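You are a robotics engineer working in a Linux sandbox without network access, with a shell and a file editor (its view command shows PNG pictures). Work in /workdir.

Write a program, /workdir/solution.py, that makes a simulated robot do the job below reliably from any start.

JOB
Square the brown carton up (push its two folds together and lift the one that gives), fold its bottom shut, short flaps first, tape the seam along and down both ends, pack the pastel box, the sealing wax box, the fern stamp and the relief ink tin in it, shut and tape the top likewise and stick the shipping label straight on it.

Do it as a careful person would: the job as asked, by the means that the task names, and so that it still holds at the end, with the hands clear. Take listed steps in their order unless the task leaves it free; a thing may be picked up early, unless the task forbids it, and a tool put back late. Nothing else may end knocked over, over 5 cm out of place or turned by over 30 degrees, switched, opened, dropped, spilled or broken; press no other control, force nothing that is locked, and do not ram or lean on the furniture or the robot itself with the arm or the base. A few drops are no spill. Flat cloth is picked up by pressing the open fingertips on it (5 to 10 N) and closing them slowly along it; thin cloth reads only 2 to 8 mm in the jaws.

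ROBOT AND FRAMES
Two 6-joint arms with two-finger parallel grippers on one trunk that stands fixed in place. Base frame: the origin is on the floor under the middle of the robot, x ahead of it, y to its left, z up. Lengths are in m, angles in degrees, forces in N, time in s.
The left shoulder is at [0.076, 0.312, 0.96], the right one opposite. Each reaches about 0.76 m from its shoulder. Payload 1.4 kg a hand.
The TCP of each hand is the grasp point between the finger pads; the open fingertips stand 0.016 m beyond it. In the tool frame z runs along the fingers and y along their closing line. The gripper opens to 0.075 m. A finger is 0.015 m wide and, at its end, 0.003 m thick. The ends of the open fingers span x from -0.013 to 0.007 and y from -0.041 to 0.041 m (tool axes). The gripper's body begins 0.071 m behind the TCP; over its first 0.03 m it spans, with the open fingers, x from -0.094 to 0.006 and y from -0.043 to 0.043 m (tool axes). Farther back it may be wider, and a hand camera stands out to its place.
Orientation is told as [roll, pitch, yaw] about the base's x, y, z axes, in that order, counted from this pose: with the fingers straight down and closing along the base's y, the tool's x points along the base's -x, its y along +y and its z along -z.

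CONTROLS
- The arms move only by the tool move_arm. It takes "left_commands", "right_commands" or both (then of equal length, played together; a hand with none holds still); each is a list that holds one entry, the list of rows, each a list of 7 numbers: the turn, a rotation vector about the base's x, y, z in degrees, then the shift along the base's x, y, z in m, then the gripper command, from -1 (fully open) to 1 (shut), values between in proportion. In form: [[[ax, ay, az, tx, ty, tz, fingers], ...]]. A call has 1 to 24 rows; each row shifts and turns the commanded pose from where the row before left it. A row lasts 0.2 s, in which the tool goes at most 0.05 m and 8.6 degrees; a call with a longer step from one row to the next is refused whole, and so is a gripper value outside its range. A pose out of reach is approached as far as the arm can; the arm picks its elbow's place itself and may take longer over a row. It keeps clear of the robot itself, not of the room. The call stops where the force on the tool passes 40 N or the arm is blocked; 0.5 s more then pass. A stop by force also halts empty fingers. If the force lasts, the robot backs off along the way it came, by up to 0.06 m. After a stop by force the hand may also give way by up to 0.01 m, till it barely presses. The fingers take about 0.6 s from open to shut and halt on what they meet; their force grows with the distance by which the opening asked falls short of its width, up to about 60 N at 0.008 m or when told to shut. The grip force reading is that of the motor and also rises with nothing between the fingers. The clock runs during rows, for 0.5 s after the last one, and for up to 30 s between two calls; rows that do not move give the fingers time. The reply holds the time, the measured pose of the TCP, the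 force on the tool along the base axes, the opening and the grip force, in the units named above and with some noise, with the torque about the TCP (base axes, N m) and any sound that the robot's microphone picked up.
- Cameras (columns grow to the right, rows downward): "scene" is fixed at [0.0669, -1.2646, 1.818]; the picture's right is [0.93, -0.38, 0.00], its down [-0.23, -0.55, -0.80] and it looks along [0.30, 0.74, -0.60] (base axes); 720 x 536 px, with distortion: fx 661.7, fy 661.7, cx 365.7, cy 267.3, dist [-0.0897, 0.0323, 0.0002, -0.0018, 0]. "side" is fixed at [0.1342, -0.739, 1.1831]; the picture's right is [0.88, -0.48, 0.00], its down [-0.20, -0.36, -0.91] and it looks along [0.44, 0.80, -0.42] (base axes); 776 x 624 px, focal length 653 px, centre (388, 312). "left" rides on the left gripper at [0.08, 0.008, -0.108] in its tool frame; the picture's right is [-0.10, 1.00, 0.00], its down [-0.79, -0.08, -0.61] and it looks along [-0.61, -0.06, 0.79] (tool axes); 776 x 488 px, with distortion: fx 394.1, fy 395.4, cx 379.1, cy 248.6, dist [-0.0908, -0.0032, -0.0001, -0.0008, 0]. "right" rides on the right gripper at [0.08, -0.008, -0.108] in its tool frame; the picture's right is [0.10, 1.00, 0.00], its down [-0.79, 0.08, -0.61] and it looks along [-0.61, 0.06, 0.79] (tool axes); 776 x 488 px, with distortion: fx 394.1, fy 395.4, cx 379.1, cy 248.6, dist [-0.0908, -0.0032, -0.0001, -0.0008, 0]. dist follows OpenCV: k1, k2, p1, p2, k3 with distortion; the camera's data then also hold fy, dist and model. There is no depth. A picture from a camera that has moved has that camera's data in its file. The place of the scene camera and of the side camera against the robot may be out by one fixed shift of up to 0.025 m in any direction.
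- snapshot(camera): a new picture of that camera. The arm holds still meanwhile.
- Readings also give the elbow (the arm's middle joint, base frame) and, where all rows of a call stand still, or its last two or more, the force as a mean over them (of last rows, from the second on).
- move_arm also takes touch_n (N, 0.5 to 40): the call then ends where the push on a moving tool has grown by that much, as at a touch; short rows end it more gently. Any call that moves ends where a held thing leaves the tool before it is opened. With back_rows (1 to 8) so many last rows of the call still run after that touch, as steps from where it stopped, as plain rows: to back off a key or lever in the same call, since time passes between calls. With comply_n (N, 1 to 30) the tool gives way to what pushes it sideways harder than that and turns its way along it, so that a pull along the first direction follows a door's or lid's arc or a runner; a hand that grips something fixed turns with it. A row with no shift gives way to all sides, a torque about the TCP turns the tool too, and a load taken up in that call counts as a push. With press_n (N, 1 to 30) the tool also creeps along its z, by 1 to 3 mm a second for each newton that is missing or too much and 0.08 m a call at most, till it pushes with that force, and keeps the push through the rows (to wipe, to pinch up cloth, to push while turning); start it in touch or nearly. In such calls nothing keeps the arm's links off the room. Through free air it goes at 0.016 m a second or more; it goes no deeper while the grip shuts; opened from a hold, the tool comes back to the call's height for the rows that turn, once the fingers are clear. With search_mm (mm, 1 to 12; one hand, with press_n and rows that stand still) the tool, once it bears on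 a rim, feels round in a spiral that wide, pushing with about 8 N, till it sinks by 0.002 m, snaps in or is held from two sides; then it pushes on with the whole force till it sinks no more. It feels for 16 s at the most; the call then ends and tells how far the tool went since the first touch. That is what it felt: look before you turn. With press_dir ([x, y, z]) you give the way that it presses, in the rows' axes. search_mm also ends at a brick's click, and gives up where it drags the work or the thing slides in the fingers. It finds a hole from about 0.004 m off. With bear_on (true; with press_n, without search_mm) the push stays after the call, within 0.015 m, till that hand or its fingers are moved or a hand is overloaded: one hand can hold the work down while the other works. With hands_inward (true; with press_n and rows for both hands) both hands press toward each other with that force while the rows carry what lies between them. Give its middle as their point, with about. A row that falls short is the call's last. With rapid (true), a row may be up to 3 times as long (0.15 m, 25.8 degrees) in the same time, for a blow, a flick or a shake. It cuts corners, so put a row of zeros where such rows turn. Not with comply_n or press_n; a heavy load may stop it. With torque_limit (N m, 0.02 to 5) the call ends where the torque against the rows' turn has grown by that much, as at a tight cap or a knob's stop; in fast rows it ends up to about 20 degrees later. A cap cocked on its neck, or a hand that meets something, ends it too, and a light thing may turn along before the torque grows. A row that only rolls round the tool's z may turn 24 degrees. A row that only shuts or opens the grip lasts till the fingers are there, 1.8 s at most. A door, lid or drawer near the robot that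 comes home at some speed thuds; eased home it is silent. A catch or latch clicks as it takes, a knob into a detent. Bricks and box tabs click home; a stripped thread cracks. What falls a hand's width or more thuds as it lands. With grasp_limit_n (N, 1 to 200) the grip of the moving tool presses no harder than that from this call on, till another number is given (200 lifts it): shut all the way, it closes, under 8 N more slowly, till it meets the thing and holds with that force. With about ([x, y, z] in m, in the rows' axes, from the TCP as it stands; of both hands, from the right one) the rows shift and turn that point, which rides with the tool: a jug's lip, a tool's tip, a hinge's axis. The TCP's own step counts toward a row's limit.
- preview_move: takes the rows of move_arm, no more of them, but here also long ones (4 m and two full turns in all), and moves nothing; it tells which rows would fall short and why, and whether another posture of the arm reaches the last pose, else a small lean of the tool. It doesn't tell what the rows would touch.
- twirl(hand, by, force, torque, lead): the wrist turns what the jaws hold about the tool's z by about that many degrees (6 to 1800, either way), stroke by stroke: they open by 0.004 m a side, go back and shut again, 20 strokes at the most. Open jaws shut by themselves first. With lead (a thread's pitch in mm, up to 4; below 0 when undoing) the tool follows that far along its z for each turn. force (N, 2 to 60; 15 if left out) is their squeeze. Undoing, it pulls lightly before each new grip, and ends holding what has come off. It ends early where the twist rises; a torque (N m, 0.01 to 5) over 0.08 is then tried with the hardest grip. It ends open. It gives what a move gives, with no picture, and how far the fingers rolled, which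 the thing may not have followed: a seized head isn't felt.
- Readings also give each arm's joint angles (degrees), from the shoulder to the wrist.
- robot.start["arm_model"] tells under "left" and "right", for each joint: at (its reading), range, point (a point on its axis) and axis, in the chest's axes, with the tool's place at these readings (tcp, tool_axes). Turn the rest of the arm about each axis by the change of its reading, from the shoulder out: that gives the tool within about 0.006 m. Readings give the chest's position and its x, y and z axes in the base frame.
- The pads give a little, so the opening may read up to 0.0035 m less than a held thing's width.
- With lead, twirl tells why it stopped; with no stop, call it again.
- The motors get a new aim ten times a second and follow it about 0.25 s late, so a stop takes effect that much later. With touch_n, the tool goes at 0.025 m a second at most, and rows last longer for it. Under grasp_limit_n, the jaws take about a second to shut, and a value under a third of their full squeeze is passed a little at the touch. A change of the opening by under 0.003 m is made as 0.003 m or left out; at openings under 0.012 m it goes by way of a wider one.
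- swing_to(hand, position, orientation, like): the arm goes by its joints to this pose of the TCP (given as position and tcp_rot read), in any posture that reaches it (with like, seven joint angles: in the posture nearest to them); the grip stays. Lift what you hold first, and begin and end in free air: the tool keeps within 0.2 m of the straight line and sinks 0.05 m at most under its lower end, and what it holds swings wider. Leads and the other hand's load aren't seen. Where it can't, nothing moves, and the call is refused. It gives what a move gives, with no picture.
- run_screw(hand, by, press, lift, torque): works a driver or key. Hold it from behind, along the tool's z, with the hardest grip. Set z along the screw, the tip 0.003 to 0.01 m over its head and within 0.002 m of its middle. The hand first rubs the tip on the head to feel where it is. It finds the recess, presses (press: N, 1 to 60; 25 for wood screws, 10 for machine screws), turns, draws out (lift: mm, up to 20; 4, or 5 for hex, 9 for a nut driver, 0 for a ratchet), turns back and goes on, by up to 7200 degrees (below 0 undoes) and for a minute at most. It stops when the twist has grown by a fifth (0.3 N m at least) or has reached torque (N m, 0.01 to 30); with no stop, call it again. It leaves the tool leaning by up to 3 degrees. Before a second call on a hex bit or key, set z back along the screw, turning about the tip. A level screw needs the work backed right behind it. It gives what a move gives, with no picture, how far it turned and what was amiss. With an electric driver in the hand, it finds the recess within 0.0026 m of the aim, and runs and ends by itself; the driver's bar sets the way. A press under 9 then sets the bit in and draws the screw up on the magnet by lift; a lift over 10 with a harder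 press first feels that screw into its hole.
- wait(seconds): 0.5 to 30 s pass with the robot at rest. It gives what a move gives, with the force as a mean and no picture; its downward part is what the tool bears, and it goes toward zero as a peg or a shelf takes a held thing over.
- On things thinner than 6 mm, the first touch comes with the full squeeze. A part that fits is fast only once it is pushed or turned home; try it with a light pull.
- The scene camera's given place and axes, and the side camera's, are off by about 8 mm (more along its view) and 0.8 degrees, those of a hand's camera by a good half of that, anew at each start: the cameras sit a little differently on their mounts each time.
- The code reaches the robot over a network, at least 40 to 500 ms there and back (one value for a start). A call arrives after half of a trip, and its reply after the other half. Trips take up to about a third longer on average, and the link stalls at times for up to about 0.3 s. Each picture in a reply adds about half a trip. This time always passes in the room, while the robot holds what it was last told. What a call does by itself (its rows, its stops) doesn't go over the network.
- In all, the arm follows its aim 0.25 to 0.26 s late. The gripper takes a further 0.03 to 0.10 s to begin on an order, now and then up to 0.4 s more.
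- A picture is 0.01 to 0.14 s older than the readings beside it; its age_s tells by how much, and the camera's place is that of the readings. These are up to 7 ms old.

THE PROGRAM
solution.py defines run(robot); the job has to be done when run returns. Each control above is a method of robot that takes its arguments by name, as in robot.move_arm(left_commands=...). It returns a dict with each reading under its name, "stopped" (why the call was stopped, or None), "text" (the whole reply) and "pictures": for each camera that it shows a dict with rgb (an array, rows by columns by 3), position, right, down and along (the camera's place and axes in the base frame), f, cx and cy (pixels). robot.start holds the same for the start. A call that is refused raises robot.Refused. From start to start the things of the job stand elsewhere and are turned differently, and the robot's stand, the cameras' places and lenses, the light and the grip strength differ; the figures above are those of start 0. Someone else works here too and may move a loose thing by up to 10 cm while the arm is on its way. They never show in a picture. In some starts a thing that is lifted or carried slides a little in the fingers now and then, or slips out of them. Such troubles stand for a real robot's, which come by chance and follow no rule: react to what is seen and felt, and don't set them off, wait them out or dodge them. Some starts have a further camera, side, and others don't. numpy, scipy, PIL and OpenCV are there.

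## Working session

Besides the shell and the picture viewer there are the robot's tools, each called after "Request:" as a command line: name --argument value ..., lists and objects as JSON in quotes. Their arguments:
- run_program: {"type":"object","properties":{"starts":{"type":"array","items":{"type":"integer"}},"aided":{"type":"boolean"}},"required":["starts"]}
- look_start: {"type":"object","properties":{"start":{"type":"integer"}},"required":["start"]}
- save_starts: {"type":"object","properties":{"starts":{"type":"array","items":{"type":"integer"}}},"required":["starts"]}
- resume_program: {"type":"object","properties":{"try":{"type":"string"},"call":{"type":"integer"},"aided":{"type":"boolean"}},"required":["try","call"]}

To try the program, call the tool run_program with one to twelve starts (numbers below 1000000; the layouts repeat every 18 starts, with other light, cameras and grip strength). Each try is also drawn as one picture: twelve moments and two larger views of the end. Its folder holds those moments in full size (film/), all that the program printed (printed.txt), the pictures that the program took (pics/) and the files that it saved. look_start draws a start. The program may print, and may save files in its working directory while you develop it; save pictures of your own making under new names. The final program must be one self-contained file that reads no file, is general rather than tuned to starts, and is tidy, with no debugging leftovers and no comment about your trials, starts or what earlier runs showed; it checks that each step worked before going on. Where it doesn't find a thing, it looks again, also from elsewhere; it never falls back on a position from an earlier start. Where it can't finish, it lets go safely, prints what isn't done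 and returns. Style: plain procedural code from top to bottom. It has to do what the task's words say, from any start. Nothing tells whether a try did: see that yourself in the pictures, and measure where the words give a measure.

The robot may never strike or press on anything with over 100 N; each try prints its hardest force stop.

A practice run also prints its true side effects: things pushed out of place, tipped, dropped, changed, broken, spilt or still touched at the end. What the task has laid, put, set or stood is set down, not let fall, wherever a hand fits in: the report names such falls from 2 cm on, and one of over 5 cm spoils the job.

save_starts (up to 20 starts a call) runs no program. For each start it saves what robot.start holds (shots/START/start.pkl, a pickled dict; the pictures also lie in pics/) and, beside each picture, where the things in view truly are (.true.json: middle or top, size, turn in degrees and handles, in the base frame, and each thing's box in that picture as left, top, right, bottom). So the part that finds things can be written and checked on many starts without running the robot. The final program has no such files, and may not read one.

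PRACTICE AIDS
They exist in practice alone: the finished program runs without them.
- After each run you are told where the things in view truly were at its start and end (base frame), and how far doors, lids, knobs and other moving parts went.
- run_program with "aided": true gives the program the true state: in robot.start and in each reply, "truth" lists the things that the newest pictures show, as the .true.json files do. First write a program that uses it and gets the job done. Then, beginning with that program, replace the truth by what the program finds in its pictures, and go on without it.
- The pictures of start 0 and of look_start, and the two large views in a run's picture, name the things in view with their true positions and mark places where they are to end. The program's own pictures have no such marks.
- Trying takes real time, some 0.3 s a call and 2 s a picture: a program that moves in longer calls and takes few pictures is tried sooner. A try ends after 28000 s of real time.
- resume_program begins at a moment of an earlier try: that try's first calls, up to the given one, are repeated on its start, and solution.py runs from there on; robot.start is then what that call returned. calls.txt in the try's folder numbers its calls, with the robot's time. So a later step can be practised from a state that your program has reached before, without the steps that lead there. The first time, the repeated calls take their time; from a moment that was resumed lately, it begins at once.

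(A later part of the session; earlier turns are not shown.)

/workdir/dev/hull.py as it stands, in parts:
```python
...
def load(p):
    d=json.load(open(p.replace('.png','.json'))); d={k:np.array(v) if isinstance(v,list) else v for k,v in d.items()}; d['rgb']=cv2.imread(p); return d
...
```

```bash
cd /workdir; cat dev/m8.py dev/m9.py; for f in 42 41 40 39 38 37; do echo "## e$f"; cat dev/e$f.py; done
```

```text
def clamp(s,P,psi,lean,F=0,gap=0,tilt=33):
    """the pad of the open hand's outer finger on an end wall; P: middle between the two hands"""
    a=rv(Z*psi)@Y; r=np.cross(a,Z)*sind(lean)-Z*cosd(lean); R=axes(r*cosd(tilt)-s*a*sind(tilt),y=a)
    return P+s*(0.1085+gap)*a-R@[0,s*0.0375,0.016],R,-s*F*a
def topple(c1,psi1,dry=False,lean0=70,lean1=26):
    c,a,f,th=upright(); psi0=azimuth(f); q=np.array([-0.05,0,0.028]); foot=np.array([0.0718,0,-0.122])
    end=c1+rv(Z*psi1)@rv(Y*90)@foot; end[2]=0.72
    def station(k,gam,lift,lean):
        psi=psi0+(psi1-psi0)*k; start=c+rv(Z*psi0)@foot; edge=start+(end-start)*k+lift*Z
        return edge+rv(Z*psi)@rv(Y*gam)@(q-foot),psi,lean0+(lean1-lean0)*lean
    S=[station(*k) for k in ((0,0,0,0),(0.05,15,0.004,0.15),(0.3,35,0.012,0.4),(0.65,50,0.012,0.7),(1,60,0.01,0.9),(1,65,-0.002,1),(1,78,-0.002,1),(1,90,0,1))]
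    if dry: return [[round(margin(ik(h,*clamp(s,*st)[:2]))) for st in S] for h,s in SIDE.items()],S
    shift=np.zeros(3)
    def at(st,F=0,gap=0,up=0): return both(lambda s:clamp(s,st[0]+up*Z+shift,*st[1:],F,gap))
    travel(**at(S[0],0,0.025,0.03),grip=grips(0.075)); go(**at(S[0],0,0.012)); settle('left','right',tol=0.003); angles()
    go(**at(S[0],2),step=0.004,n=4); go(**at(S[0],5),n=4); angles()
    for u,v in zip(S,S[1:]):
        go(**at(v,5),step=0.012,turn=4); angles()
    go(**at(v,5,0,-0.004),n=2); go(**at(v),n=4); angles(); go(**at(v,0,0.015,0.01)); go(**at(v,0,0.03,0.05)); angles()
GOODS={'pastel box':(0.085,0.048,0.022),'sealing wax box':(0.075,0.036,0.02),'fern stamp':(0.056,0.044,0.024),'relief ink tin':(0.05,0.05,0.035)}
BASE={'left':np.array([0.06,0.3,0]),'right':np.array([0.06,-0.3,0])}
def thing(name):
    t=T(name); return np.array([*t['centre'][:2],0.72]),t['yaw']+90*(t['size'][1]>t['size'][0])
def gripping(P,az,lean,tilt=0,off=0,high=0.006):
    R=leaning(az,lean,0)@rv(X*tilt); return P-off*(rv(Z*az)@X)+(high+0.016*cosd(lean)+0.007*sind(lean)+0.025*abs(sind(tilt)))*Z,R
def pick(h,name,like=0,off=0,high=0.006):
    P,yaw=thing(name); size=GOODS[name]; C=[]
    for az,lean,tilt in itertools.product(range(0,360,15 if 'tin' in name else 180),range(0,51,5),(0,-6,6,-12,12)):
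        p,R=gripping(P,yaw+az,lean,tilt,off,high); q=ik(h,p,R); m=min(margin(q),margin(ik(h,p+0.05*Z,R)))
        C.append((round(min(m,8)*5-abs(lean-like)*0.5-abs(tilt)-abs(q[5])*0.03),az,lean,tilt))
    _,az,lean,tilt=max(C); p,R=gripping(P,yaw+az,lean,tilt,off,high); log('  pick',name,max(C))
    travel(**{h:(p+0.05*Z,R)},grip={h:-1}); settle(h,tol=0.003)
    go(**{h:(p,R)},step=0.015); go(grip={h:1},n=1,grasp_limit_n=15); log('  width',g.r[h+'_grip_width'],size[1])
    go(**{h:(p+0.05*Z,R)},step=0.02); return lean,tilt,g.r[h+'_grip_width']
def letgo(h,w): go(grip={h:max(-1,1-(w+0.012)/0.0375)},n=3)
def shift(h,name,P):
    lean,tilt,w=pick(h,name); p,R=gripping(P,azimuth(P-BASE[h]),lean,tilt)
    go(**{h:(p+0.05*Z,R)},joint=True); go(**{h:(p-0.001*Z,R)},step=0.015); letgo(h,w); go(**{h:(p+0.06*Z,R)},step=0.03)
def pack(name,x):
    L,W,H=GOODS[name]; tin='tin' in name; off=0 if tin else L/2-0.017
    lean,tilt,w=pick('left',name,0 if tin else 20,off,H-0.012); c,a,f,th=upright(); k=azimuth(f); P=c+x*a-(0.029 if tin else 0.035)*f; P[2]=0
    def at(z,lean): return P+z*Z,rv(f*x*130)@leaning(k,lean,0)
    def easy(z): return next((at(z,l) for l in range(0,40,2) if margin(ik('left',*at(z,l)))>6))
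    log('  margins',[round(margin(ik('left',*at(u,0)))) for u in (0.95,0.9,0.85,0.8,0.78)])
    travel(left=easy(0.955)); settle('left',tol=0.003); angles()
    go(left=[easy(z) for z in (0.92,0.88,0.84,0.80)],step=0.02); angles(); go(left=easy(0.788 if tin else 0.781),step=0.008); angles(); log(T(name)['centre'],T(name)['tilt'])
    letgo('left',w); log(T(name)['centre'],T(name)['tilt'])
    go(left=[easy(z) for z in (0.84,0.88,0.92)],step=0.03); angles()
def label():
    t=T('shipping label'); P=np.array(t['centre']); az=t['yaw']+90; d=rv(Z*az)@X; c,a,f,th=upright(); k=azimuth(-a); E=P-0.027*d
    spot=c+0.0535*Z-0.036*f+0.027*a
    def at(Q,az,lean,roll): R=leaning(az,lean,roll); return tip(Q,R),R
    C=[(min(20,*[margin(ik('left',*p)) for p in (at(E,az,l,r),at(E-0.07*d,az,l,r),at(spot,k,62,r))])+l*0.3,l,r) for l in (55,62,70) for r in (90,-90)]
    _,lean,r=max(C); log(max(C))
    travel(left=at(E-0.045*d+0.02*Z,az,lean,r),grip={'left':0.1}); go(left=at(E-0.03*d,az,lean,r)); settle('left',tol=0.002); snap('left')
    go(left=at(E,az,lean,r),step=0.01); settle('left',tol=0.002); go(grip={'left':1},n=4); snap('left'); log(T('shipping label'))
    for fw,up in ((0.004,0.012),(0.016,0.028),(0.03,0.045),(0.045,0.062),(0.055,0.08),(0.055,0.10)):
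        go(left=at(E+fw*d+up*Z,az,lean,r),step=0.005); log(T('shipping label'))
    snap('left')
    go(left=at(E-0.06*d+0.11*Z,az,lean,r)); travel(left=at(spot+0.06*Z,k,58,r)); settle('left',tol=0.002); snap('left','side'); log(T('shipping label'))
    for up in (0.035,0.02,0.012):
        go(left=at(spot+up*Z,k,58,r),step=0.006); log(T('shipping label'))
    go(grip={'left':0.75},n=4); log(T('shipping label'))
    go(left=at(spot+0.012*Z+0.03*a,k,58,r),step=0.006); log(T('shipping label')); angles()
    go(left=at(spot+0.07*Z+0.03*a,k,58,r)); log(T('shipping label'))
    L=lambda x,F,up=0:press(c,a,x,-0.036,k,15,-F*Z,up)
    travel(left=L(-0.035,0,0.03),grip={'left':0.1}); go(left=L(-0.035,3),n=4); go(left=L(0.035,3),step=0.008); go(left=L(0.035,0,0.04)); angles(); log(T('shipping label')); snap('left','side')
def gunback():
    o,M=gunlying(); grasp(o,M,65,1,0.09); M1=rv(Z*7); o1=np.array([0.496,-0.437,0.749])-0.06*M1[:,0]
    go(right=[held(o+0.02*Z,M),held(o1+0.02*Z,M1),held(o1,M1)],step=0.015,turn=5); release()
## e42
def main():
    p,R=g.want['left'][:2]; d=rv(Z*12)@X; E=p+0.016*R[:,2]
    def at(Q,lean,F): R=leaning(12,lean,-90); return tip(Q,R),R,F
    def here(): p,R=meas('left'); return p+0.016*R[:,2]
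    go(left=at(E+0.005*Z+0.002*d,38,1*Z),turn=4); log(T('shipping label'),T('label feeder')); snap('left')
    for k,(fw,up) in enumerate(((0.5,2),(1,3),(1.5,4),(2,5),(2,6),(3,7),(3,8),(3,9),(3,9))):
        go(left=at(here()+0.002*Z,38,fw*d+up*Z),step=0.005,n=3); log(T('shipping label'),T('label feeder'))
        if k in (2,5): snap('left')
        if T('shipping label')['foot_top_z'][0]>0.81: break
    snap('left')
## e41
def main():
    travel(right=(np.array([0.20,-0.60,0.98]),rpy([0,-10,-60]))); label()
## e40
def main():
    gunback(); travel(right=(np.array([0.30,-0.42,0.98]),rpy([0,-10,0]))); label()
## e39
def regun():
    o,M=gunlying(); grasp(o,M,80,-1,0.10); g.m['park']=(o,M); go(right=held(o+0.12*Z,M),step=0.02)
def main():
    go(grip={'left':-0.3},grasp_limit_n=200)
    turn(np.array([0.46,-0.09,0]),3); shortfold()
    travel(right=(np.array([0.34,-0.36,0.98]),rpy([0,-20,0])),grip={'right':1})
    turn(np.array([0.46,-0.10,0]),52); longfold(); regun(); shut(); togun(); tape(); snap('scene'); gundown(); snap('side')
## e38
def main():
    for k in (('pastel box',0),('sealing wax box',-0.06),('fern stamp',0.06),('relief ink tin',0)): pack(*k)
    travel(left=look(np.array([0.33,0.05,1.08]),[0.42,0.03,0.75])); snap('left'); go(grip={'left':-0.3},grasp_limit_n=200)
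    turn(np.array([0.46,-0.09,0]),3); shortfold(); snap('scene')
## e37
def main():
    travel(right=(np.array([0.34,-0.34,0.98]),rpy([0,-20,0])),grip={'right':1})
    travel(left=(np.array([0.40,0.18,0.95]),leaning(-10,15,0)),grip={'left':-1}); snap('left')
    shift('left','relief ink tin',np.array([0.43,0.46,0.72])); shift('left','sealing wax box',np.array([0.43,0.36,0.72]))
    go(left=(np.array([0.40,0.25,0.95]),leaning(-10,15,0)),joint=True); snap('left'); go(grip={'left':-0.3},grasp_limit_n=200)
    flapstand(np.array([0.42,0.02,0]),0,foot=0.054)
    for k in (('pastel box',-0.004,0.02,0.006),('sealing wax box',-0.004,-0.025,0.006),('fern stamp',-0.004,0.02,0.028),('relief ink tin',-0.004,-0.025,0.026)): pack(*k)
    travel(left=(np.array([0.42,0.0,0.97]),leaning(-40,25,0))); snap('left')
```

View /workdir/view/layouts.jpg

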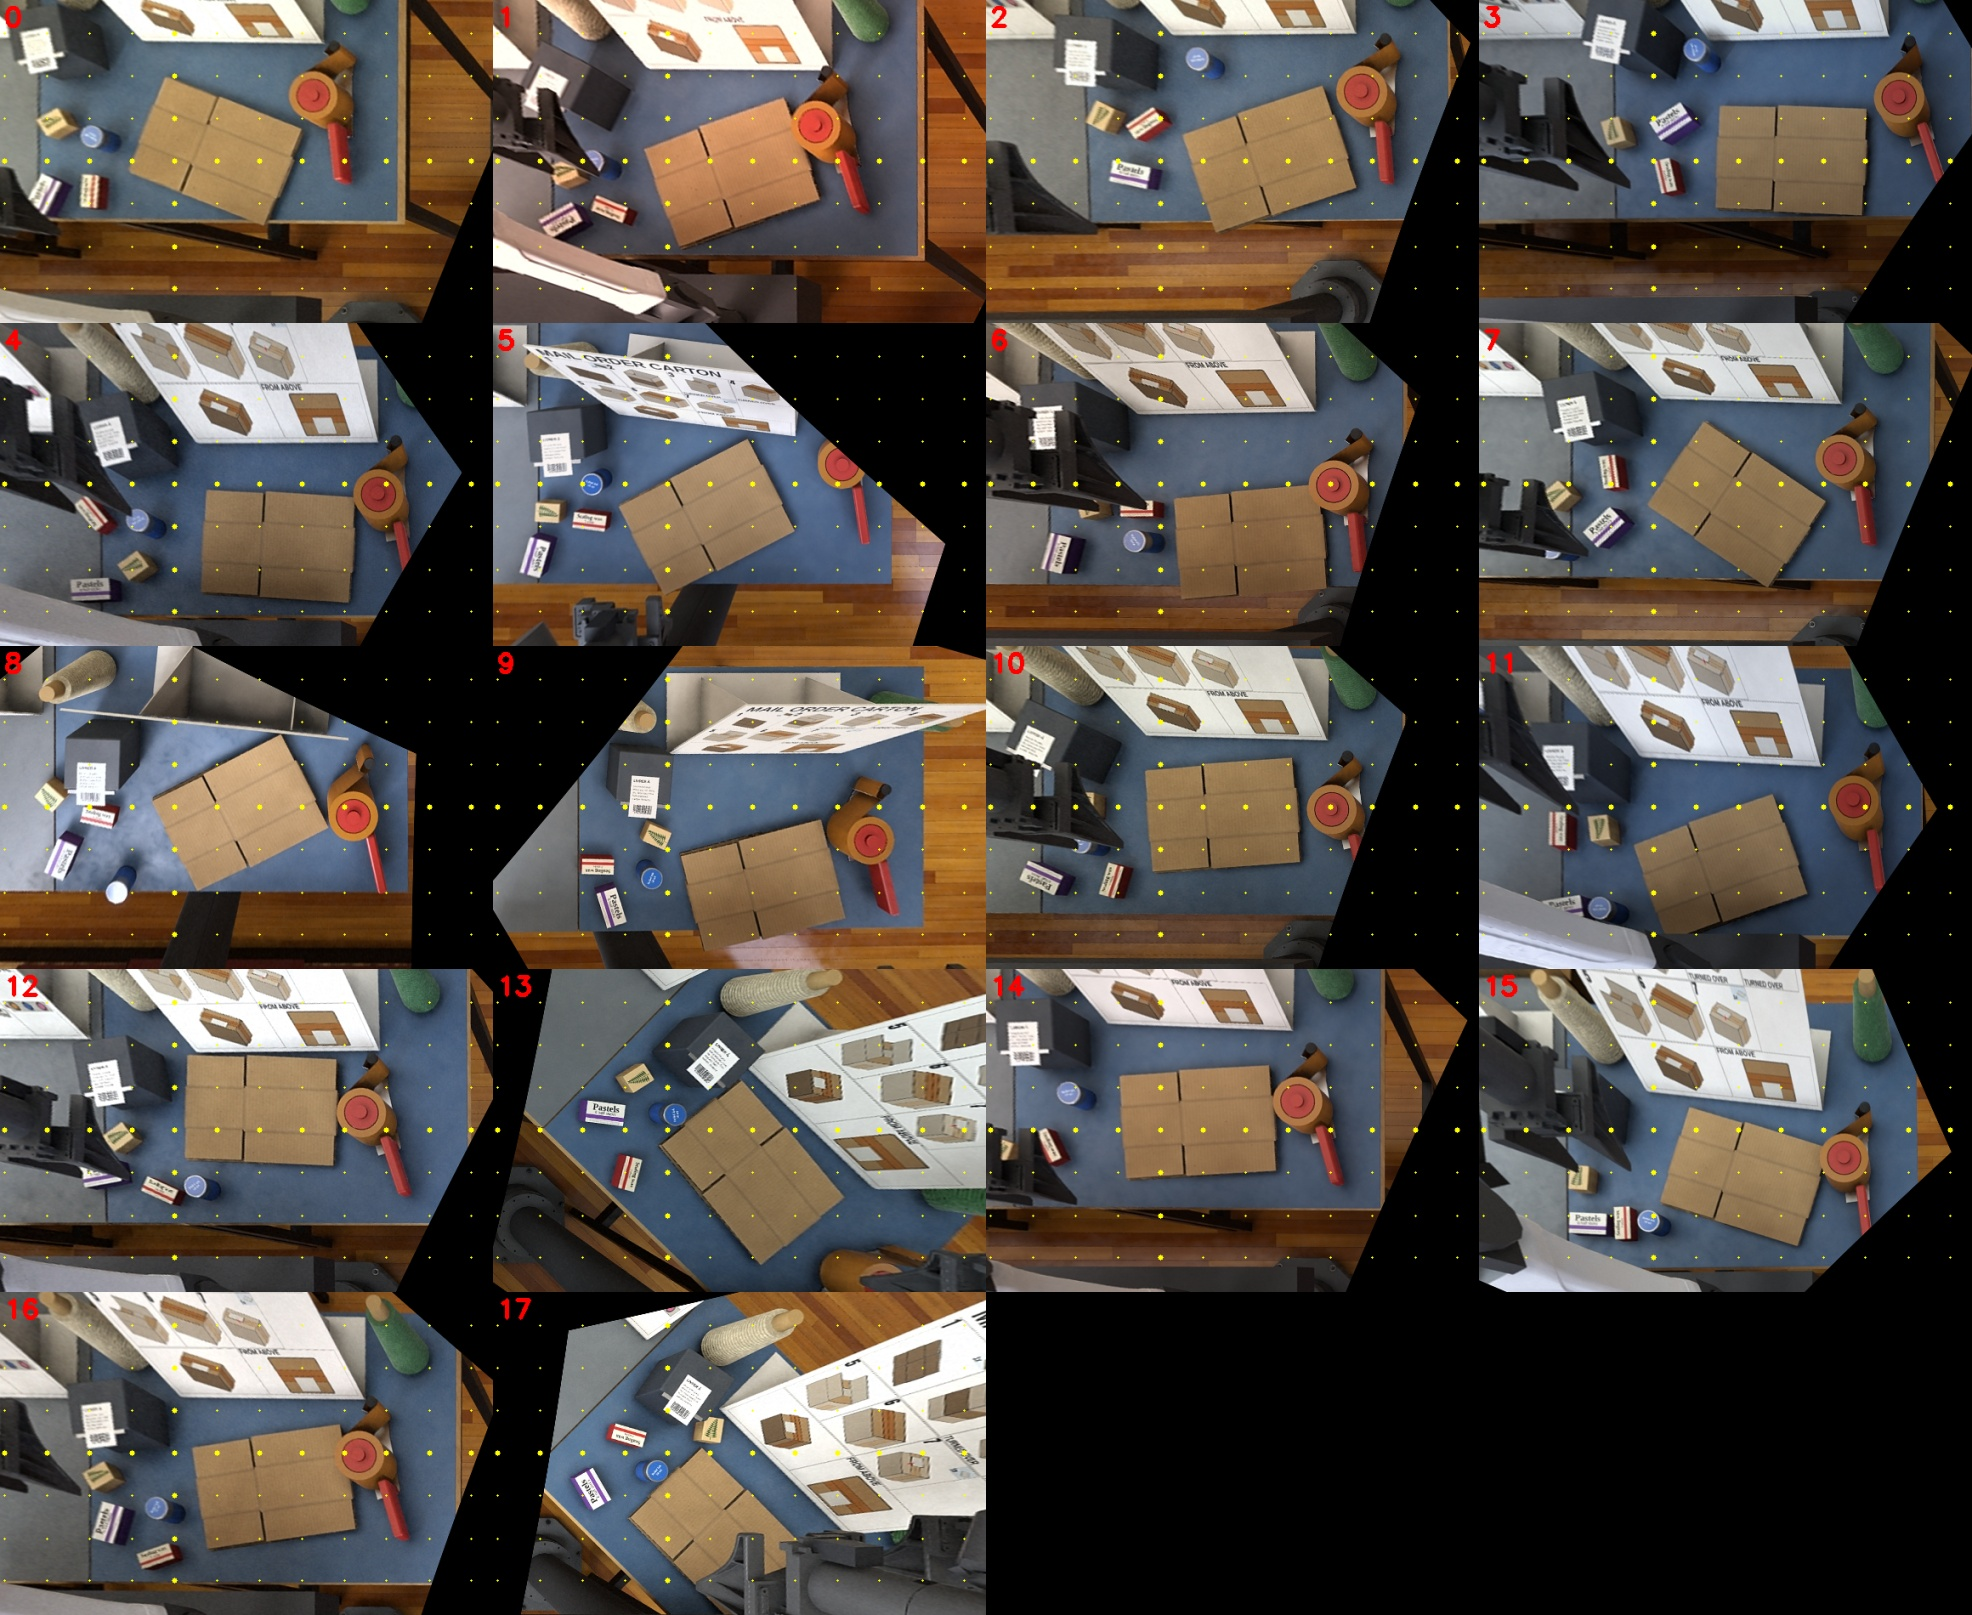

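View /workdir/start0/pics/000_scene.png

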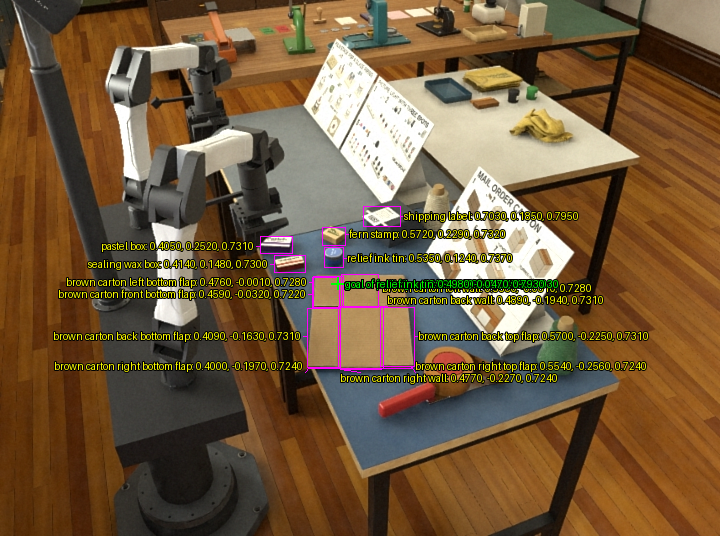

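```bash
cd /workdir; cat dev/cam.py dev/truth.py dev/sheet.py dev/pics dev/crop dev/mock.py dev/lg; ls shots/0 shots/0/pics; cat shots/0/pics/000_scene.true.json | python3 -c "
import json,sys
d=json.load(sys.stdin)
for t in (d if isinstance(d,list) else d.get('things',d)): print(t)" | cut -c1-260; ls runs | wc -l; du -sh runs; nproc; free -g; python3 -c "import cv2,scipy,numpy;print(cv2.__version__,scipy.__version__,numpy.__version__)"
```

```text
import numpy as np, cv2
def project(pic, P):
    d=np.asarray(P,float)-pic['position']
    z=d@pic['along']; x=(d@pic['right'])/z; y=(d@pic['down'])/z
    k1,k2,p1,p2,k3=pic.get('dist',np.zeros(5)); r2=np.minimum(x*x+y*y,2.2)
    s=1+r2*(k1+r2*(k2+r2*k3))
    u=x*s+2*p1*x*y+p2*(r2+2*x*x); v=y*s+p1*(r2+2*y*y)+2*p2*x*y
    return np.stack([pic['cx']+pic['f']*u, pic['cy']+pic.get('fy',pic['f'])*v],-1)
def ortho(pic, c, yaw, size, z, res=0.0005):
    a=np.radians(yaw); ex=np.array([np.cos(a),np.sin(a),0]); ey=np.array([-np.sin(a),np.cos(a),0])
    u=np.arange(-size[0]/2,size[0]/2,res); v=np.arange(size[1]/2,-size[1]/2,-res)
    P=np.array([c[0],c[1],z])+u[None,:,None]*ex+v[:,None,None]*ey
    m=project(pic,P).astype(np.float32)
    return cv2.remap(pic['rgb'],m[...,0],m[...,1],cv2.INTER_CUBIC)
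def grid(im,size,res,step=0.02):
    im=np.ascontiguousarray(im)
    for x in np.arange(-np.floor(size[0]/2/step)*step,size[0]/2,step):
        X=int((x+size[0]/2)/res); cv2.line(im,(X,0),(X,im.shape[0]),(0,255,0) if abs(x)<1e-6 else (90,90,90),1); cv2.putText(im,f'{x*100:.0f}',(X+2,12),0,0.4,(255,255,0))
    for y in np.arange(-np.floor(size[1]/2/step)*step,size[1]/2,step):
        Y=int((size[1]/2-y)/res); cv2.line(im,(0,Y),(im.shape[1],Y),(0,255,0) if abs(y)<1e-6 else (90,90,90),1); cv2.putText(im,f'{y*100:.0f}',(2,Y-2),0,0.4,(255,255,0))
    return im
import json,glob
def truth(s):
    T={}
    for f in glob.glob(f'/workdir/shots/{s}/**/*.true.json',recursive=True):
        d=json.load(open(f))
        for t in (d if isinstance(d,list) else d.get('things',d)): T[t['name']]=t
    return T
import sys, cv2, numpy as np
def sheet(files, out, cols=3, scale=1.0, crop=None, label=True):
    ims=[]
    for f in files:
        im=cv2.imread(f) if isinstance(f,str) else f
        if crop: im=im[crop[1]:crop[3],crop[0]:crop[2]]
        im=cv2.resize(im,None,fx=scale,fy=scale,interpolation=cv2.INTER_AREA if scale<1 else cv2.INTER_CUBIC)
        if label and isinstance(f,str): cv2.putText(im,'/'.join(f.split('/')[-3:]).replace('pics/',''),(4,14),0,0.45,(0,255,255),1)
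        ims.append(im)
    h=max(i.shape[0] for i in ims); w=max(i.shape[1] for i in ims)
    rows=(len(ims)+cols-1)//cols
    S=np.zeros((rows*h,cols*w,3),np.uint8)
    for k,im in enumerate(ims):
        r,c=divmod(k,cols); S[r*h:r*h+im.shape[0],c*w:c*w+im.shape[1]]=im
    cv2.imwrite(out,S)
if __name__=='__main__':
    import argparse
    a=argparse.ArgumentParser(); a.add_argument('files',nargs='+'); a.add_argument('-o',default='/workdir/view/s.jpg'); a.add_argument('-c',type=int,default=3); a.add_argument('-s',type=float,default=1); a.add_argument('--crop',type=int,nargs=4)
    a=a.parse_args(); sheet(a.files,a.o,a.c,a.s,a.crop)
#!/bin/bash
# dev/pics [run] [scale] [cols]: contact sheet of the program's pictures (without the start ones)
r=${1:-$(ls -d /workdir/runs/* | tail -1)}
python3 /workdir/dev/sheet.py $(ls $r/pics/*.png | grep -v /000_ | tail -${4:-16}) -c ${3:-4} -s ${2:-0.55} -o /workdir/view/b.jpg
#!/usr/bin/env python3
# dev/crop camera x0 y0 x1 y1 scale [cols] [run]: crops of the latest run's pictures of that camera
import sys,glob,cv2,numpy as np
cam=sys.argv[1]; x0,y0,x1,y1=map(int,sys.argv[2:6]); s=float(sys.argv[6]); cols=int(sys.argv[7]) if len(sys.argv)>7 else 4
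r=sys.argv[8] if len(sys.argv)>8 else sorted(glob.glob('/workdir/runs/*'))[-1]
F=[f for f in sorted(glob.glob(f'{r}/pics/*_{cam}.png')) if '/000_' not in f]; I=[]
for f in F:
    a=cv2.resize(cv2.imread(f)[y0:y1,x0:x1],None,fx=s,fy=s,interpolation=cv2.INTER_CUBIC); cv2.putText(a,f.split('/')[-1][:3],(3,14),0,0.5,(0,255,255),1); I.append(a)
cols=min(cols,len(I)); I+=[I[0]*0]*(-len(I)%cols)
cv2.imwrite('/workdir/view/b.jpg',np.vstack([np.hstack(I[i:i+cols]) for i in range(0,len(I),cols)]))
import sys,os,pickle,numpy as np,importlib.util
sys.path.insert(0,'/workdir/dev'); from truth import truth
RUN=sys.argv[1] if 'start' in sys.argv[1] else None; s=int(sys.argv[1].split('start')[-1]); d=f'/tmp/mock_start{s}'; os.makedirs(d,exist_ok=True); os.chdir(d)
spec=importlib.util.spec_from_file_location('sol','/workdir/solution.py'); S=importlib.util.module_from_spec(spec); spec.loader.exec_module(S)
class Robot:
    class Refused(Exception): pass
    def __init__(o):
        if RUN:
            t=float([l.split()[1] for l in open(f'/workdir/runs/{RUN}/calls.txt') if l.split()[0]==sys.argv[2]][0])
            o.start=min(pickle.load(open(f'/workdir/runs/{RUN}/hist.pkl','rb')),key=lambda e:abs(e[0]['t']-t))[0]
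        else: o.start=pickle.load(open(f'/workdir/shots/{s}/start.pkl','rb')); o.start['truth']=list(truth(s).values())
        o.r=dict(o.start); o.r['text']=''
    def move_arm(o,**k):
        for h in ('left','right'):
            if h+'_commands' in k:
                p=np.array(o.r[h+'_position']); R=S.rpy(o.r[h+'_tcp_rot'])
                for r in k[h+'_commands'][0]:
                    p=p+r[3:6]; R=S.rv(r[:3])@R; q=S.ik(h,p,R)
                    pass
                o.r[h+'_position']=p; o.r[h+'_tcp_rot']=S.torpy(R); o.r[h+'_joint angles']=np.insert(q,2,0)
        return dict(o.r)
    def snapshot(o,camera): return dict(o.r)
    def wait(o,seconds): return dict(o.r)
S.settle=lambda *a,**k:None
S.run(Robot())

print(''.join(l for l in open('log.txt') if any(k in l for k in ('WARN','FAIL','fit','NO M','note'))),'calls',S.g.n)
#!/bin/bash
# one line per move, without positions unless $2 is given
r=${1:-$(ls -d /workdir/runs/* | tail -1)}; [ "$r" = . ] && r=$(ls -d /workdir/runs/* | tail -1); echo $r
if [ -z "$2" ]; then P='s/([LR]) [-0-9,]+ /\1 /g'; else P=''; fi
sed -E "s/np.float64//g; s/ v [-0-9,]+//; s/ w[0-9.]+//g; $P" $r/log.txt | awk '/^t[0-9]/{printf "\n%s",$0;next}{sub(/^ +/," ");printf "%s",$0}'; echo
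shots/0:
pics
start.pkl

shots/0/pics:
000_left.json
000_left.png
000_left.true.json
000_right.json
000_right.png
000_right.true.json
000_scene.json
000_scene.png
000_scene.true.json
000_side.json
000_side.png
000_side.true.json
{'name': 'brown carton', 'centre': [0.54, -0.063, 0.722], 'size': [0.21, 0.101, 0.004], 'yaw': -111.0, 'tilt': 0, 'foot_top_z': [0.72, 0.723]}
{'name': 'pastel box', 'centre': [0.405, 0.252, 0.731], 'size': [0.085, 0.048, 0.022], 'yaw': -26.0, 'tilt': 0, 'foot_top_z': [0.72, 0.742], 'box': [260, 236, 292, 253]}
{'name': 'brown carton inside', 'top': [0.498, -0.047, 0.793], 'size': [0.198, 0.128], 'yaw': -111.0}
{'name': 'sealing wax box', 'centre': [0.414, 0.148, 0.73], 'size': [0.075, 0.036, 0.02], 'yaw': -4.0, 'tilt': 0, 'foot_top_z': [0.72, 0.74], 'box': [274, 255, 305, 272]}
{'name': 'fern stamp', 'centre': [0.572, 0.229, 0.732], 'size': [0.044, 0.056, 0.024], 'yaw': -149.0, 'tilt': 0, 'foot_top_z': [0.72, 0.744], 'box': [322, 227, 345, 245]}
{'name': 'relief ink tin', 'centre': [0.535, 0.124, 0.737], 'size': [0.05, 0.05, 0.035], 'yaw': 62.0, 'tilt': 0, 'foot_top_z': [0.72, 0.755], 'box': [324, 247, 343, 267]}
{'name': 'shipping label', 'centre': [0.703, 0.185, 0.795], 'size': [0.06, 0.09, 0.0], 'yaw': -78.0, 'tilt': 0, 'foot_top_z': [0.794, 0.796], 'box': [363, 206, 400, 226]}
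{'name': 'brown carton back bottom flap', 'centre': [0.409, -0.163, 0.731], 'handles': [[0.371, -0.185, 0.731]], 'moves': 'turns', 'axis': [-0.36, -0.93, 0.0], 'pivot': [0.442, -0.176, 0.731], 'now': 0.0, 'shut_open': [90.0, 0.0], 'box': [307, 308, 340, 367]}
{'name': 'brown carton front bottom flap', 'centre': [0.459, -0.032, 0.722], 'handles': [[0.446, 0.009, 0.722]], 'moves': 'turns', 'axis': [0.36, 0.93, 0.0], 'pivot': [0.493, -0.045, 0.722], 'now': 0.0, 'shut_open': [90.0, 0.0], 'box': [312, 277, 339, 308]}
{'name': 'brown carton right bottom flap', 'centre': [0.4, -0.197, 0.724], 'handles': [[0.383, -0.166, 0.723]], 'moves': 'turns', 'axis': [0.36, 0.93, -0.03], 'pivot': [0.433, -0.21, 0.724], 'now': -0.0, 'shut_open': [90.0, 0.0], 'box': [309, 367, 338, 368]}
{'name': 'brown carton left bottom flap', 'centre': [0.476, -0.001, 0.728], 'handles': [[0.442, -0.012, 0.729]], 'moves': 'turns', 'axis': [-0.36, -0.93, 0.03], 'pivot': [0.509, -0.014, 0.728], 'now': 0.0, 'shut_open': [90.0, 0.0], 'box': [313, 276, 343, 307]}
{'name': 'brown carton back wall', 'centre': [0.489, -0.194, 0.731], 'moves': 'turns', 'axis': [-0.93, 0.36, 0.0], 'pivot': [0.452, -0.292, 0.729], 'now': 178.0, 'shut_open': [90.0, 0.0], 'box': [338, 306, 383, 368]}
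{'name': 'brown carton right wall', 'centre': [0.477, -0.227, 0.724], 'moves': 'turns', 'axis': [-0.93, 0.36, 0.0], 'pivot': [0.502, -0.161, 0.723], 'now': 2.0, 'shut_open': [90.0, 0.0], 'box': [340, 368, 381, 369]}
{'name': 'brown carton left wall', 'centre': [0.553, -0.031, 0.728], 'moves': 'turns', 'axis': [-0.93, 0.36, 0.0], 'pivot': [0.527, -0.096, 0.729], 'now': 2.0, 'shut_open': [90.0, 0.0], 'box': [341, 274, 378, 307]}
{'name': 'brown carton back top flap', 'centre': [0.57, -0.225, 0.731], 'handles': [[0.595, -0.235, 0.731]], 'moves': 'turns', 'axis': [0.36, 0.93, 0.0], 'pivot': [0.537, -0.212, 0.731], 'now': 0.0, 'shut_open': [90.0, 0.0], 'box': [380, 307, 414, 366]}
{'name': 'brown carton right top flap', 'centre': [0.554, -0.256, 0.724], 'handles': [[0.579, -0.266, 0.724]], 'moves': 'turns', 'axis': [-0.36, -0.93, 0.03], 'pivot': [0.52, -0.244, 0.724], 'now': -0.0, 'shut_open': [90.0, 0.0], 'box': [383, 366, 411, 368]}
79
736M	runs
2
               total        used        free      shared  buff/cache   available
Mem:               3           0           3           0           0           3
Swap:              0           0           0
4.12.0 1.16.1 2.3.5
```

```bash
cd /workdir; ls runs/014_start2 runs/014_start2/pics | head -30; ls runs/014_start2/pics | wc -l; cat runs/014_start2/pics/010_*.json | head -40 | tr -d '\n '; echo; cat dev/e12.py | head -40; python3 dev/sheet.py $(ls runs/014_start2/pics/*.png | sed -n '5~4p' | head -6) $(ls runs/014_start7/pics/*.png | sed -n '6~4p' | head -6) -c 4 -s 0.55 -o view/b.jpg; ls -la --time-style=full-iso runs/014_start*/log.txt runs/014_start*/calls.txt
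```

```text
runs/014_start2:
calls.txt
film
film.png
hist.pkl
log.txt
pics
printed.txt
rec.pkl
solution.py

runs/014_start2/pics:
000_left.json
000_left.png
000_right.json
000_right.png
000_scene.json
000_scene.png
000_side.json
000_side.png
002_left.json
002_left.png
003_right.json
003_right.png
017_left.json
017_left.png
018_right.json
018_right.png
030_left.json
030_left.png
80

def rw(): return state()[2]
def arc(B,u,th,r=0.14): return B+r*cosd(th)*u+(0.0035+r*sind(th))*Z
def run(robot):
    begin(robot)
    for h in g.load: g.load[h]=(0,np.zeros(3),np.array([0,0,0.014]))
    A,B,u,v=carton()
    RR=axes(-Z*cosd(38)-u*sind(38)+0.1*v,y=-u)
    RL=axes(-Z*cosd(22)+v*sind(22)+0.15*u,y=v)
    E=A+0.122*u-0.121*v
    pl=tip(E-0.015*v,RL); pr=tip(B+0.16*u-0.09*v,RR)
    go(left=[(pl+0.14*Z,RL),(pl+0.025*Z,RL)],right=[(pr+0.14*Z,RR),(pr+0.025*Z,RR)],grip={'left':1,'right':1})
    go(left=(pl-0.008*Z,RL),right=(pr-0.008*Z,RR),step=0.006)
    dl=meas('left')[0][2]-pl[2]; dr=meas('right')[0][2]-pr[2]; pl=pl+dl*Z; log(dl,dr)
    go(left=(pl+0.007*Z,RL),right=(pr+(dr+0.02)*Z,RR)); settle('left'); settle('left')
    go(left=(pl+0.007*Z+0.024*v,RL),step=0.004); angles(); snap('left')
    go(left=(pl-0.008*Z+0.028*v,RL),step=0.003); angles(); log('height',meas('left')[0][2]-pl[2])
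    pl=meas('left')[0]
    go(left=(pl-0.006*Z,RL,-16*Z),n=5); angles(); snap('left')
    A,B,u,v=carton(); B=B-0.104*v+dr*Z
    go(right=(tip(B+0.15*u+0.002*Z,RR),RR),step=0.006); settle('right'); settle('right')
    go(right=(tip(B+0.13*u+0.001*Z,RR),RR),step=0.004); angles()
    go(right=(tip(B+0.13*u+0.001*Z,RR),RR,-6*u),n=4); angles(); snap('right')
    for th in (6,10,14,18,24,32,40,50):
        go(right=(tip(arc(B,u,th,0.133)-0.008*Z,RR),RR,-7*u+min(th/6,4)*Z),step=0.004); angles()
        if th in (14,32): snap('left','scene')
        if th>=18 and rw()<4: return
    for th in (60,75,90,100,110,118):
        go(right=(tip(arc(B,u,th,0.135)-0.008*Z,RR),RR,-5*u+2*cosd(th)*Z),step=0.006); angles()
    snap('left','right','scene','side')
    go(right=(g.want['right'][0]+0.12*u,RR),step=0.015); angles()
    g.r=g.robot.wait(seconds=3); angles()
    go(left=[(pl+0.01*Z,RL),(pl+0.04*Z-0.06*v,RL)],step=0.02); angles(); snap('scene','side')
-rw-r--r-- 1 agent agent   614 1970-01-01 00:00:00.000000000 +0000 runs/014_start0/calls.txt
-rw-r--r-- 1 agent agent  4586 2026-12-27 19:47:43.473023714 +0000 runs/014_start0/log.txt
-rw-r--r-- 1 agent agent  3016 1970-01-01 00:00:00.000000000 +0000 runs/014_start2/calls.txt
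-rw-r--r-- 1 agent agent 27912 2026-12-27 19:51:59.461032536 +0000 runs/014_start2/log.txt
-rw-r--r-- 1 agent agent  2987 1970-01-01 00:00:00.000000000 +0000 runs/014_start7/calls.txt
-rw-r--r-- 1 agent agent 27940 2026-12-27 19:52:03.125032663 +0000 runs/014_start7/log.txtcat: 'runs/014_start2/pics/010_*.json': No such file or directory
```

View /workdir/view/b.jpg

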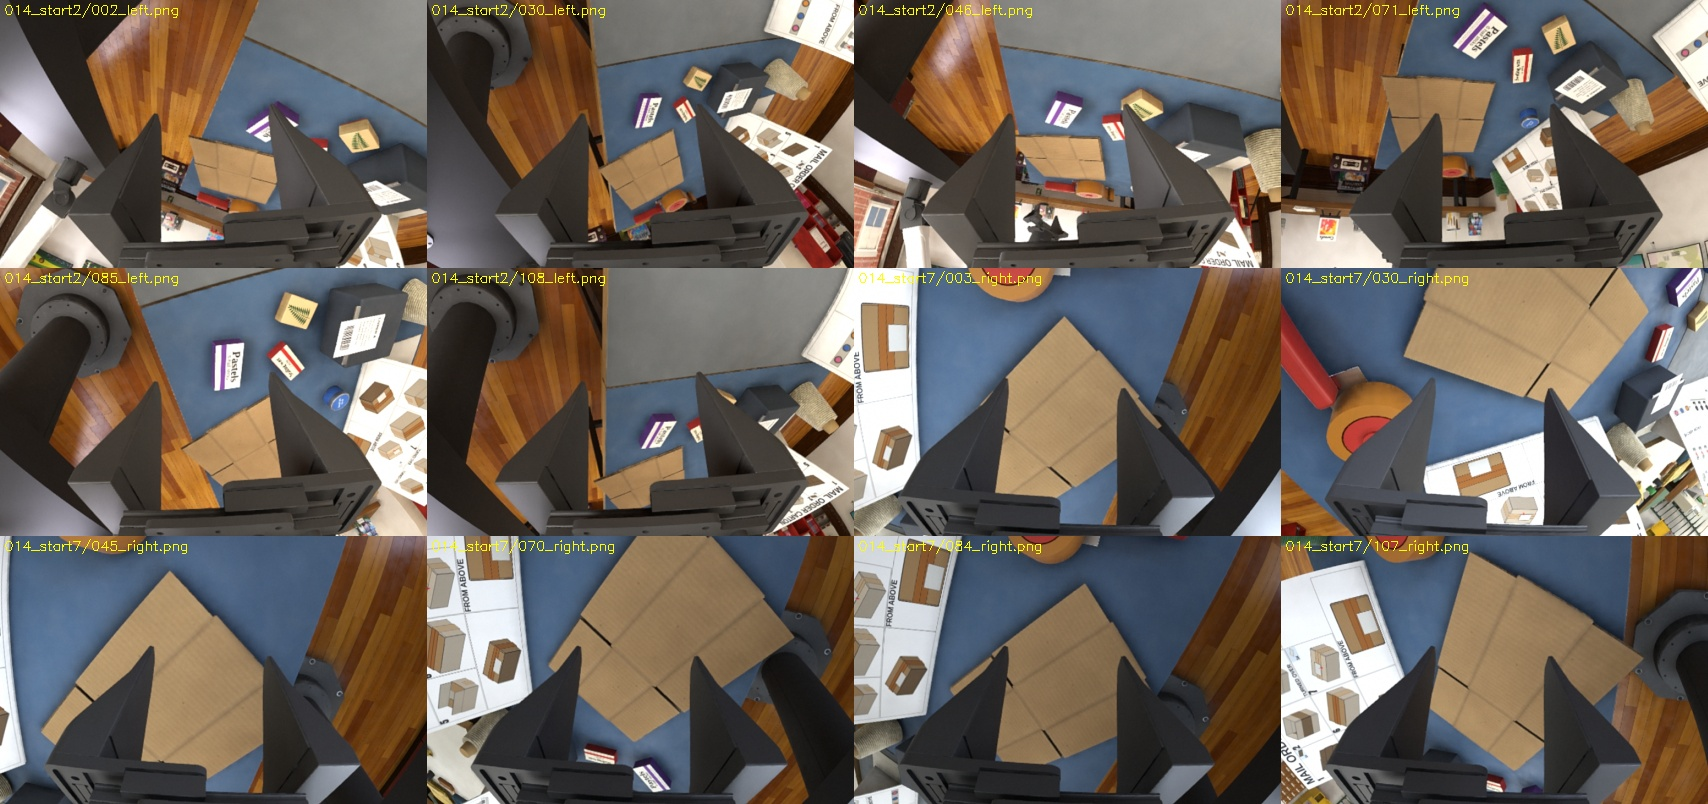

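```bash
cd /workdir; cat runs/014_start2/pics/030_left.json | tr -d '\n '; echo; python3 - <<'E'
import pickle,numpy as np
H=pickle.load(open('runs/014_start2/hist.pkl','rb')); rec=pickle.load(open('runs/014_start2/rec.pkl','rb'))
print(len(H),len(rec),rec[:4]); print(H[0][0].keys())
s=pickle.load(open('shots/2/start.pkl','rb')); print(s.keys()); print({k:v for k,v in s['pictures']['left'].items() if k!='rgb'}); print(s['arm_model']['left'])
E
sed -n '/def run/,$p' runs/014_start2/solution.py | head -40; ls runs/014_start2/pics/*.png | sed 's/.*\///' | tr '\n' ' '
```

```text
{"position":[0.2835,0.3391,1.097],"right":[0.8865,-0.0929,0.4533],"down":[-0.3842,-0.6938,0.6091],"along":[0.2578,-0.7141,-0.6508],"f":394.1,"cx":379.1,"cy":248.6,"fy":395.4,"dist":[-0.0908,-0.0032,-0.0001,-0.0008,0],"model":"radial","age_s":0.044}
116 36 [('left', 0), ('right', 0), ('left', 9), ('right', 9)]
dict_keys(['stopped', 't', 'left_position', 'left_tcp_rot', 'left_wrist_force', 'left_ft_torque', 'left_grip_width', 'left_grasp_force', 'left_joint angles', 'left_elbow', 'right_position', 'right_tcp_rot', 'right_wrist_force', 'right_ft_torque', 'right_grip_width', 'right_grasp_force', 'right_joint angles', 'right_elbow', "left joints allow a turn about the tool's z of", "right joints allow a turn about the tool's z of", 'chest position', 'chest axes', 'truth'])
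dict_keys(['stopped', 'text', 't', 'left_position', 'left_tcp_rot', 'left_wrist_force', 'left_ft_torque', 'left_grip_width', 'left_grasp_force', 'left_joint angles', 'left_elbow', 'right_position', 'right_tcp_rot', 'right_wrist_force', 'right_ft_torque', 'right_grip_width', 'right_grasp_force', 'right_joint angles', 'right_elbow', 'chest position', 'chest axes', 'pictures', 'arm_model'])
{'position': array([0.2146, 0.4151, 1.0838]), 'right': array([0.0947, 0.9955, 0.0074]), 'down': array([ 0.801 , -0.0806,  0.5933]), 'along': array([ 0.5912, -0.0504, -0.8049]), 'f': 394.1, 'cx': 379.1, 'cy': 248.6, 'fy': 395.4, 'dist': array([-0.0908, -0.0032, -0.0001, -0.0008,  0.    ]), 'model': 'radial', 'age_s': 0.038}
{'at': [-20.86, 6.23, 0.0, 99.47, 75.3, 91.03, -20.66], 'range': [[-148.0, 173.0], [-88.0, 118.0], [0.0, 0.0], [2.0, 175.0], [-88.0, 88.0], [2.0, 178.0], [-118.0, 118.0]], 'point': [[0.06, 0.3, -0.0409], [0.0787, 0.3071, 0.0], [0.0787, 0.3071, 0.0], [0.1055, 0.3173, 0.2624], [0.341, 0.4071, 0.2539], [0.3767, 0.4207, 0.1793], [0.339, 0.407, 0.1447]], 'axis': [[0.0, 0.0, -1.0], [-0.3561, 0.9345, 0.0], [0.0, 0.0, 0.0], [-0.3561, 0.9345, 0.0], [-0.3561, 0.9345, 0.0], [0.9343, 0.356, -0.0174], [0.0226, -0.0105, 0.9997]], 'slides': [False, False, False, False, False, False, False], 'tcp': [0.2921, 0.4082, 0.0147], 'tool_axes': [[-0.9997, -0.0035, 0.0226], [-0.0032, 0.9999, 0.0106], [-0.0226, 0.0105, -0.9997]]}
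def run(robot):
    begin(robot)
    if g.no: return ident()
    for h in g.load: g.load[h]=(0,np.zeros(3),np.array([0,0,0.014]))
    A,B,u,v=carton()
    RR=axes(-Z*cosd(38)-u*sind(38)+0.1*v,y=-u)
    RL=axes(-Z*cosd(4)-v*sind(4)+0.15*u,y=v)
    E=A+0.122*u-0.121*v
    pl=tip(E-0.020*v,RL); pr=tip(B+0.16*u-0.09*v,RR)
    go(left=[(pl+0.14*Z,RL),(pl+0.025*Z,RL)],right=[(pr+0.14*Z,RR),(pr+0.025*Z,RR)],grip={'left':1,'right':1})
    go(left=(pl-0.008*Z,RL),right=(pr-0.008*Z,RR),step=0.006)
    dl=meas('left')[0][2]-pl[2]; dr=meas('right')[0][2]-pr[2]; pl=pl+dl*Z; log(dl,dr)
    go(left=(pl+0.009*Z,RL),right=(pr+(dr+0.02)*Z,RR)); settle('left'); settle('left')
    for w in (0.5,0.2,0,-0.2,-0.4,-0.6,-0.8,-1): go(grip={'left':w})
    angles(); snap('left')
    go(left=(pl-0.010*Z+0.002*v,RL),step=0.003); angles(); log('height',meas('left')[0][2]-pl[2])
    pl=meas('left')[0]; g.load['left']=(0,np.zeros(3),np.array([0,0.038,0.014]))
    go(left=(pl-0.006*Z,RL,-22*Z),n=5); angles(); snap('left')
    A,B,u,v=carton(); B=B-0.104*v+dr*Z
    go(right=(tip(B+0.15*u+0.002*Z,RR),RR),step=0.006); settle('right'); settle('right')
    go(right=(tip(B+0.13*u+0.001*Z,RR),RR),step=0.004); angles()
    go(right=(tip(B+0.13*u+0.001*Z,RR),RR,-6*u),n=4); angles(); snap('right')
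    for th in (6,10,14,18,24,32,40,50):
        go(right=(tip(arc(B,u,th,0.133)-0.008*Z,RR),RR,-7*u+min(th/6,4)*Z),step=0.004); angles()
        if th in (14,32): snap('left','scene')
        if th>=32 and rw()<4: return
    for th in ():
        go(right=(tip(arc(B,u,th,0.135)-0.008*Z,RR),RR,-5*u+2*cosd(th)*Z),step=0.006); angles()
    snap('left','right','scene','side')
    go(right=(g.want['right'][0]+0.12*u,RR),step=0.015); angles()
    g.r=g.robot.wait(seconds=3); angles()
    go(left=[(pl+0.01*Z,RL),(pl+0.04*Z-0.06*v,RL)],step=0.02); angles(); snap('scene','side')

def ident():
    rng=np.random.default_rng(g.no); A,B,u,v=carton(); mid=A+0.175*u; rec=[]
    for k in range(14):
        P={}
        for h,sg in (('left',1),('right',-1)):
            while True:
                p=np.array([rng.uniform(0.30,0.48),-0.08+sg*rng.uniform(0.17,0.36),rng.uniform(0.86,1.02)])
000_left.png 000_right.png 000_scene.png 000_side.png 002_left.png 003_right.png 017_left.png 018_right.png 030_left.png 031_right.png 042_left.png 043_right.png 046_left.png 047_right.png 059_left.png 060_right.png 071_left.png 072_right.png 081_left.png 082_right.png 085_left.png 086_right.png 096_left.png 097_right.png 108_left.png 109_right.png 118_left.png 119_right.png 122_left.png 123_right.png 133_left.png 134_right.png 144_left.png 145_right.png 155_left.png 156_right.png 158_left.png 159_right.png 169_left.png 170_right.png 
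```

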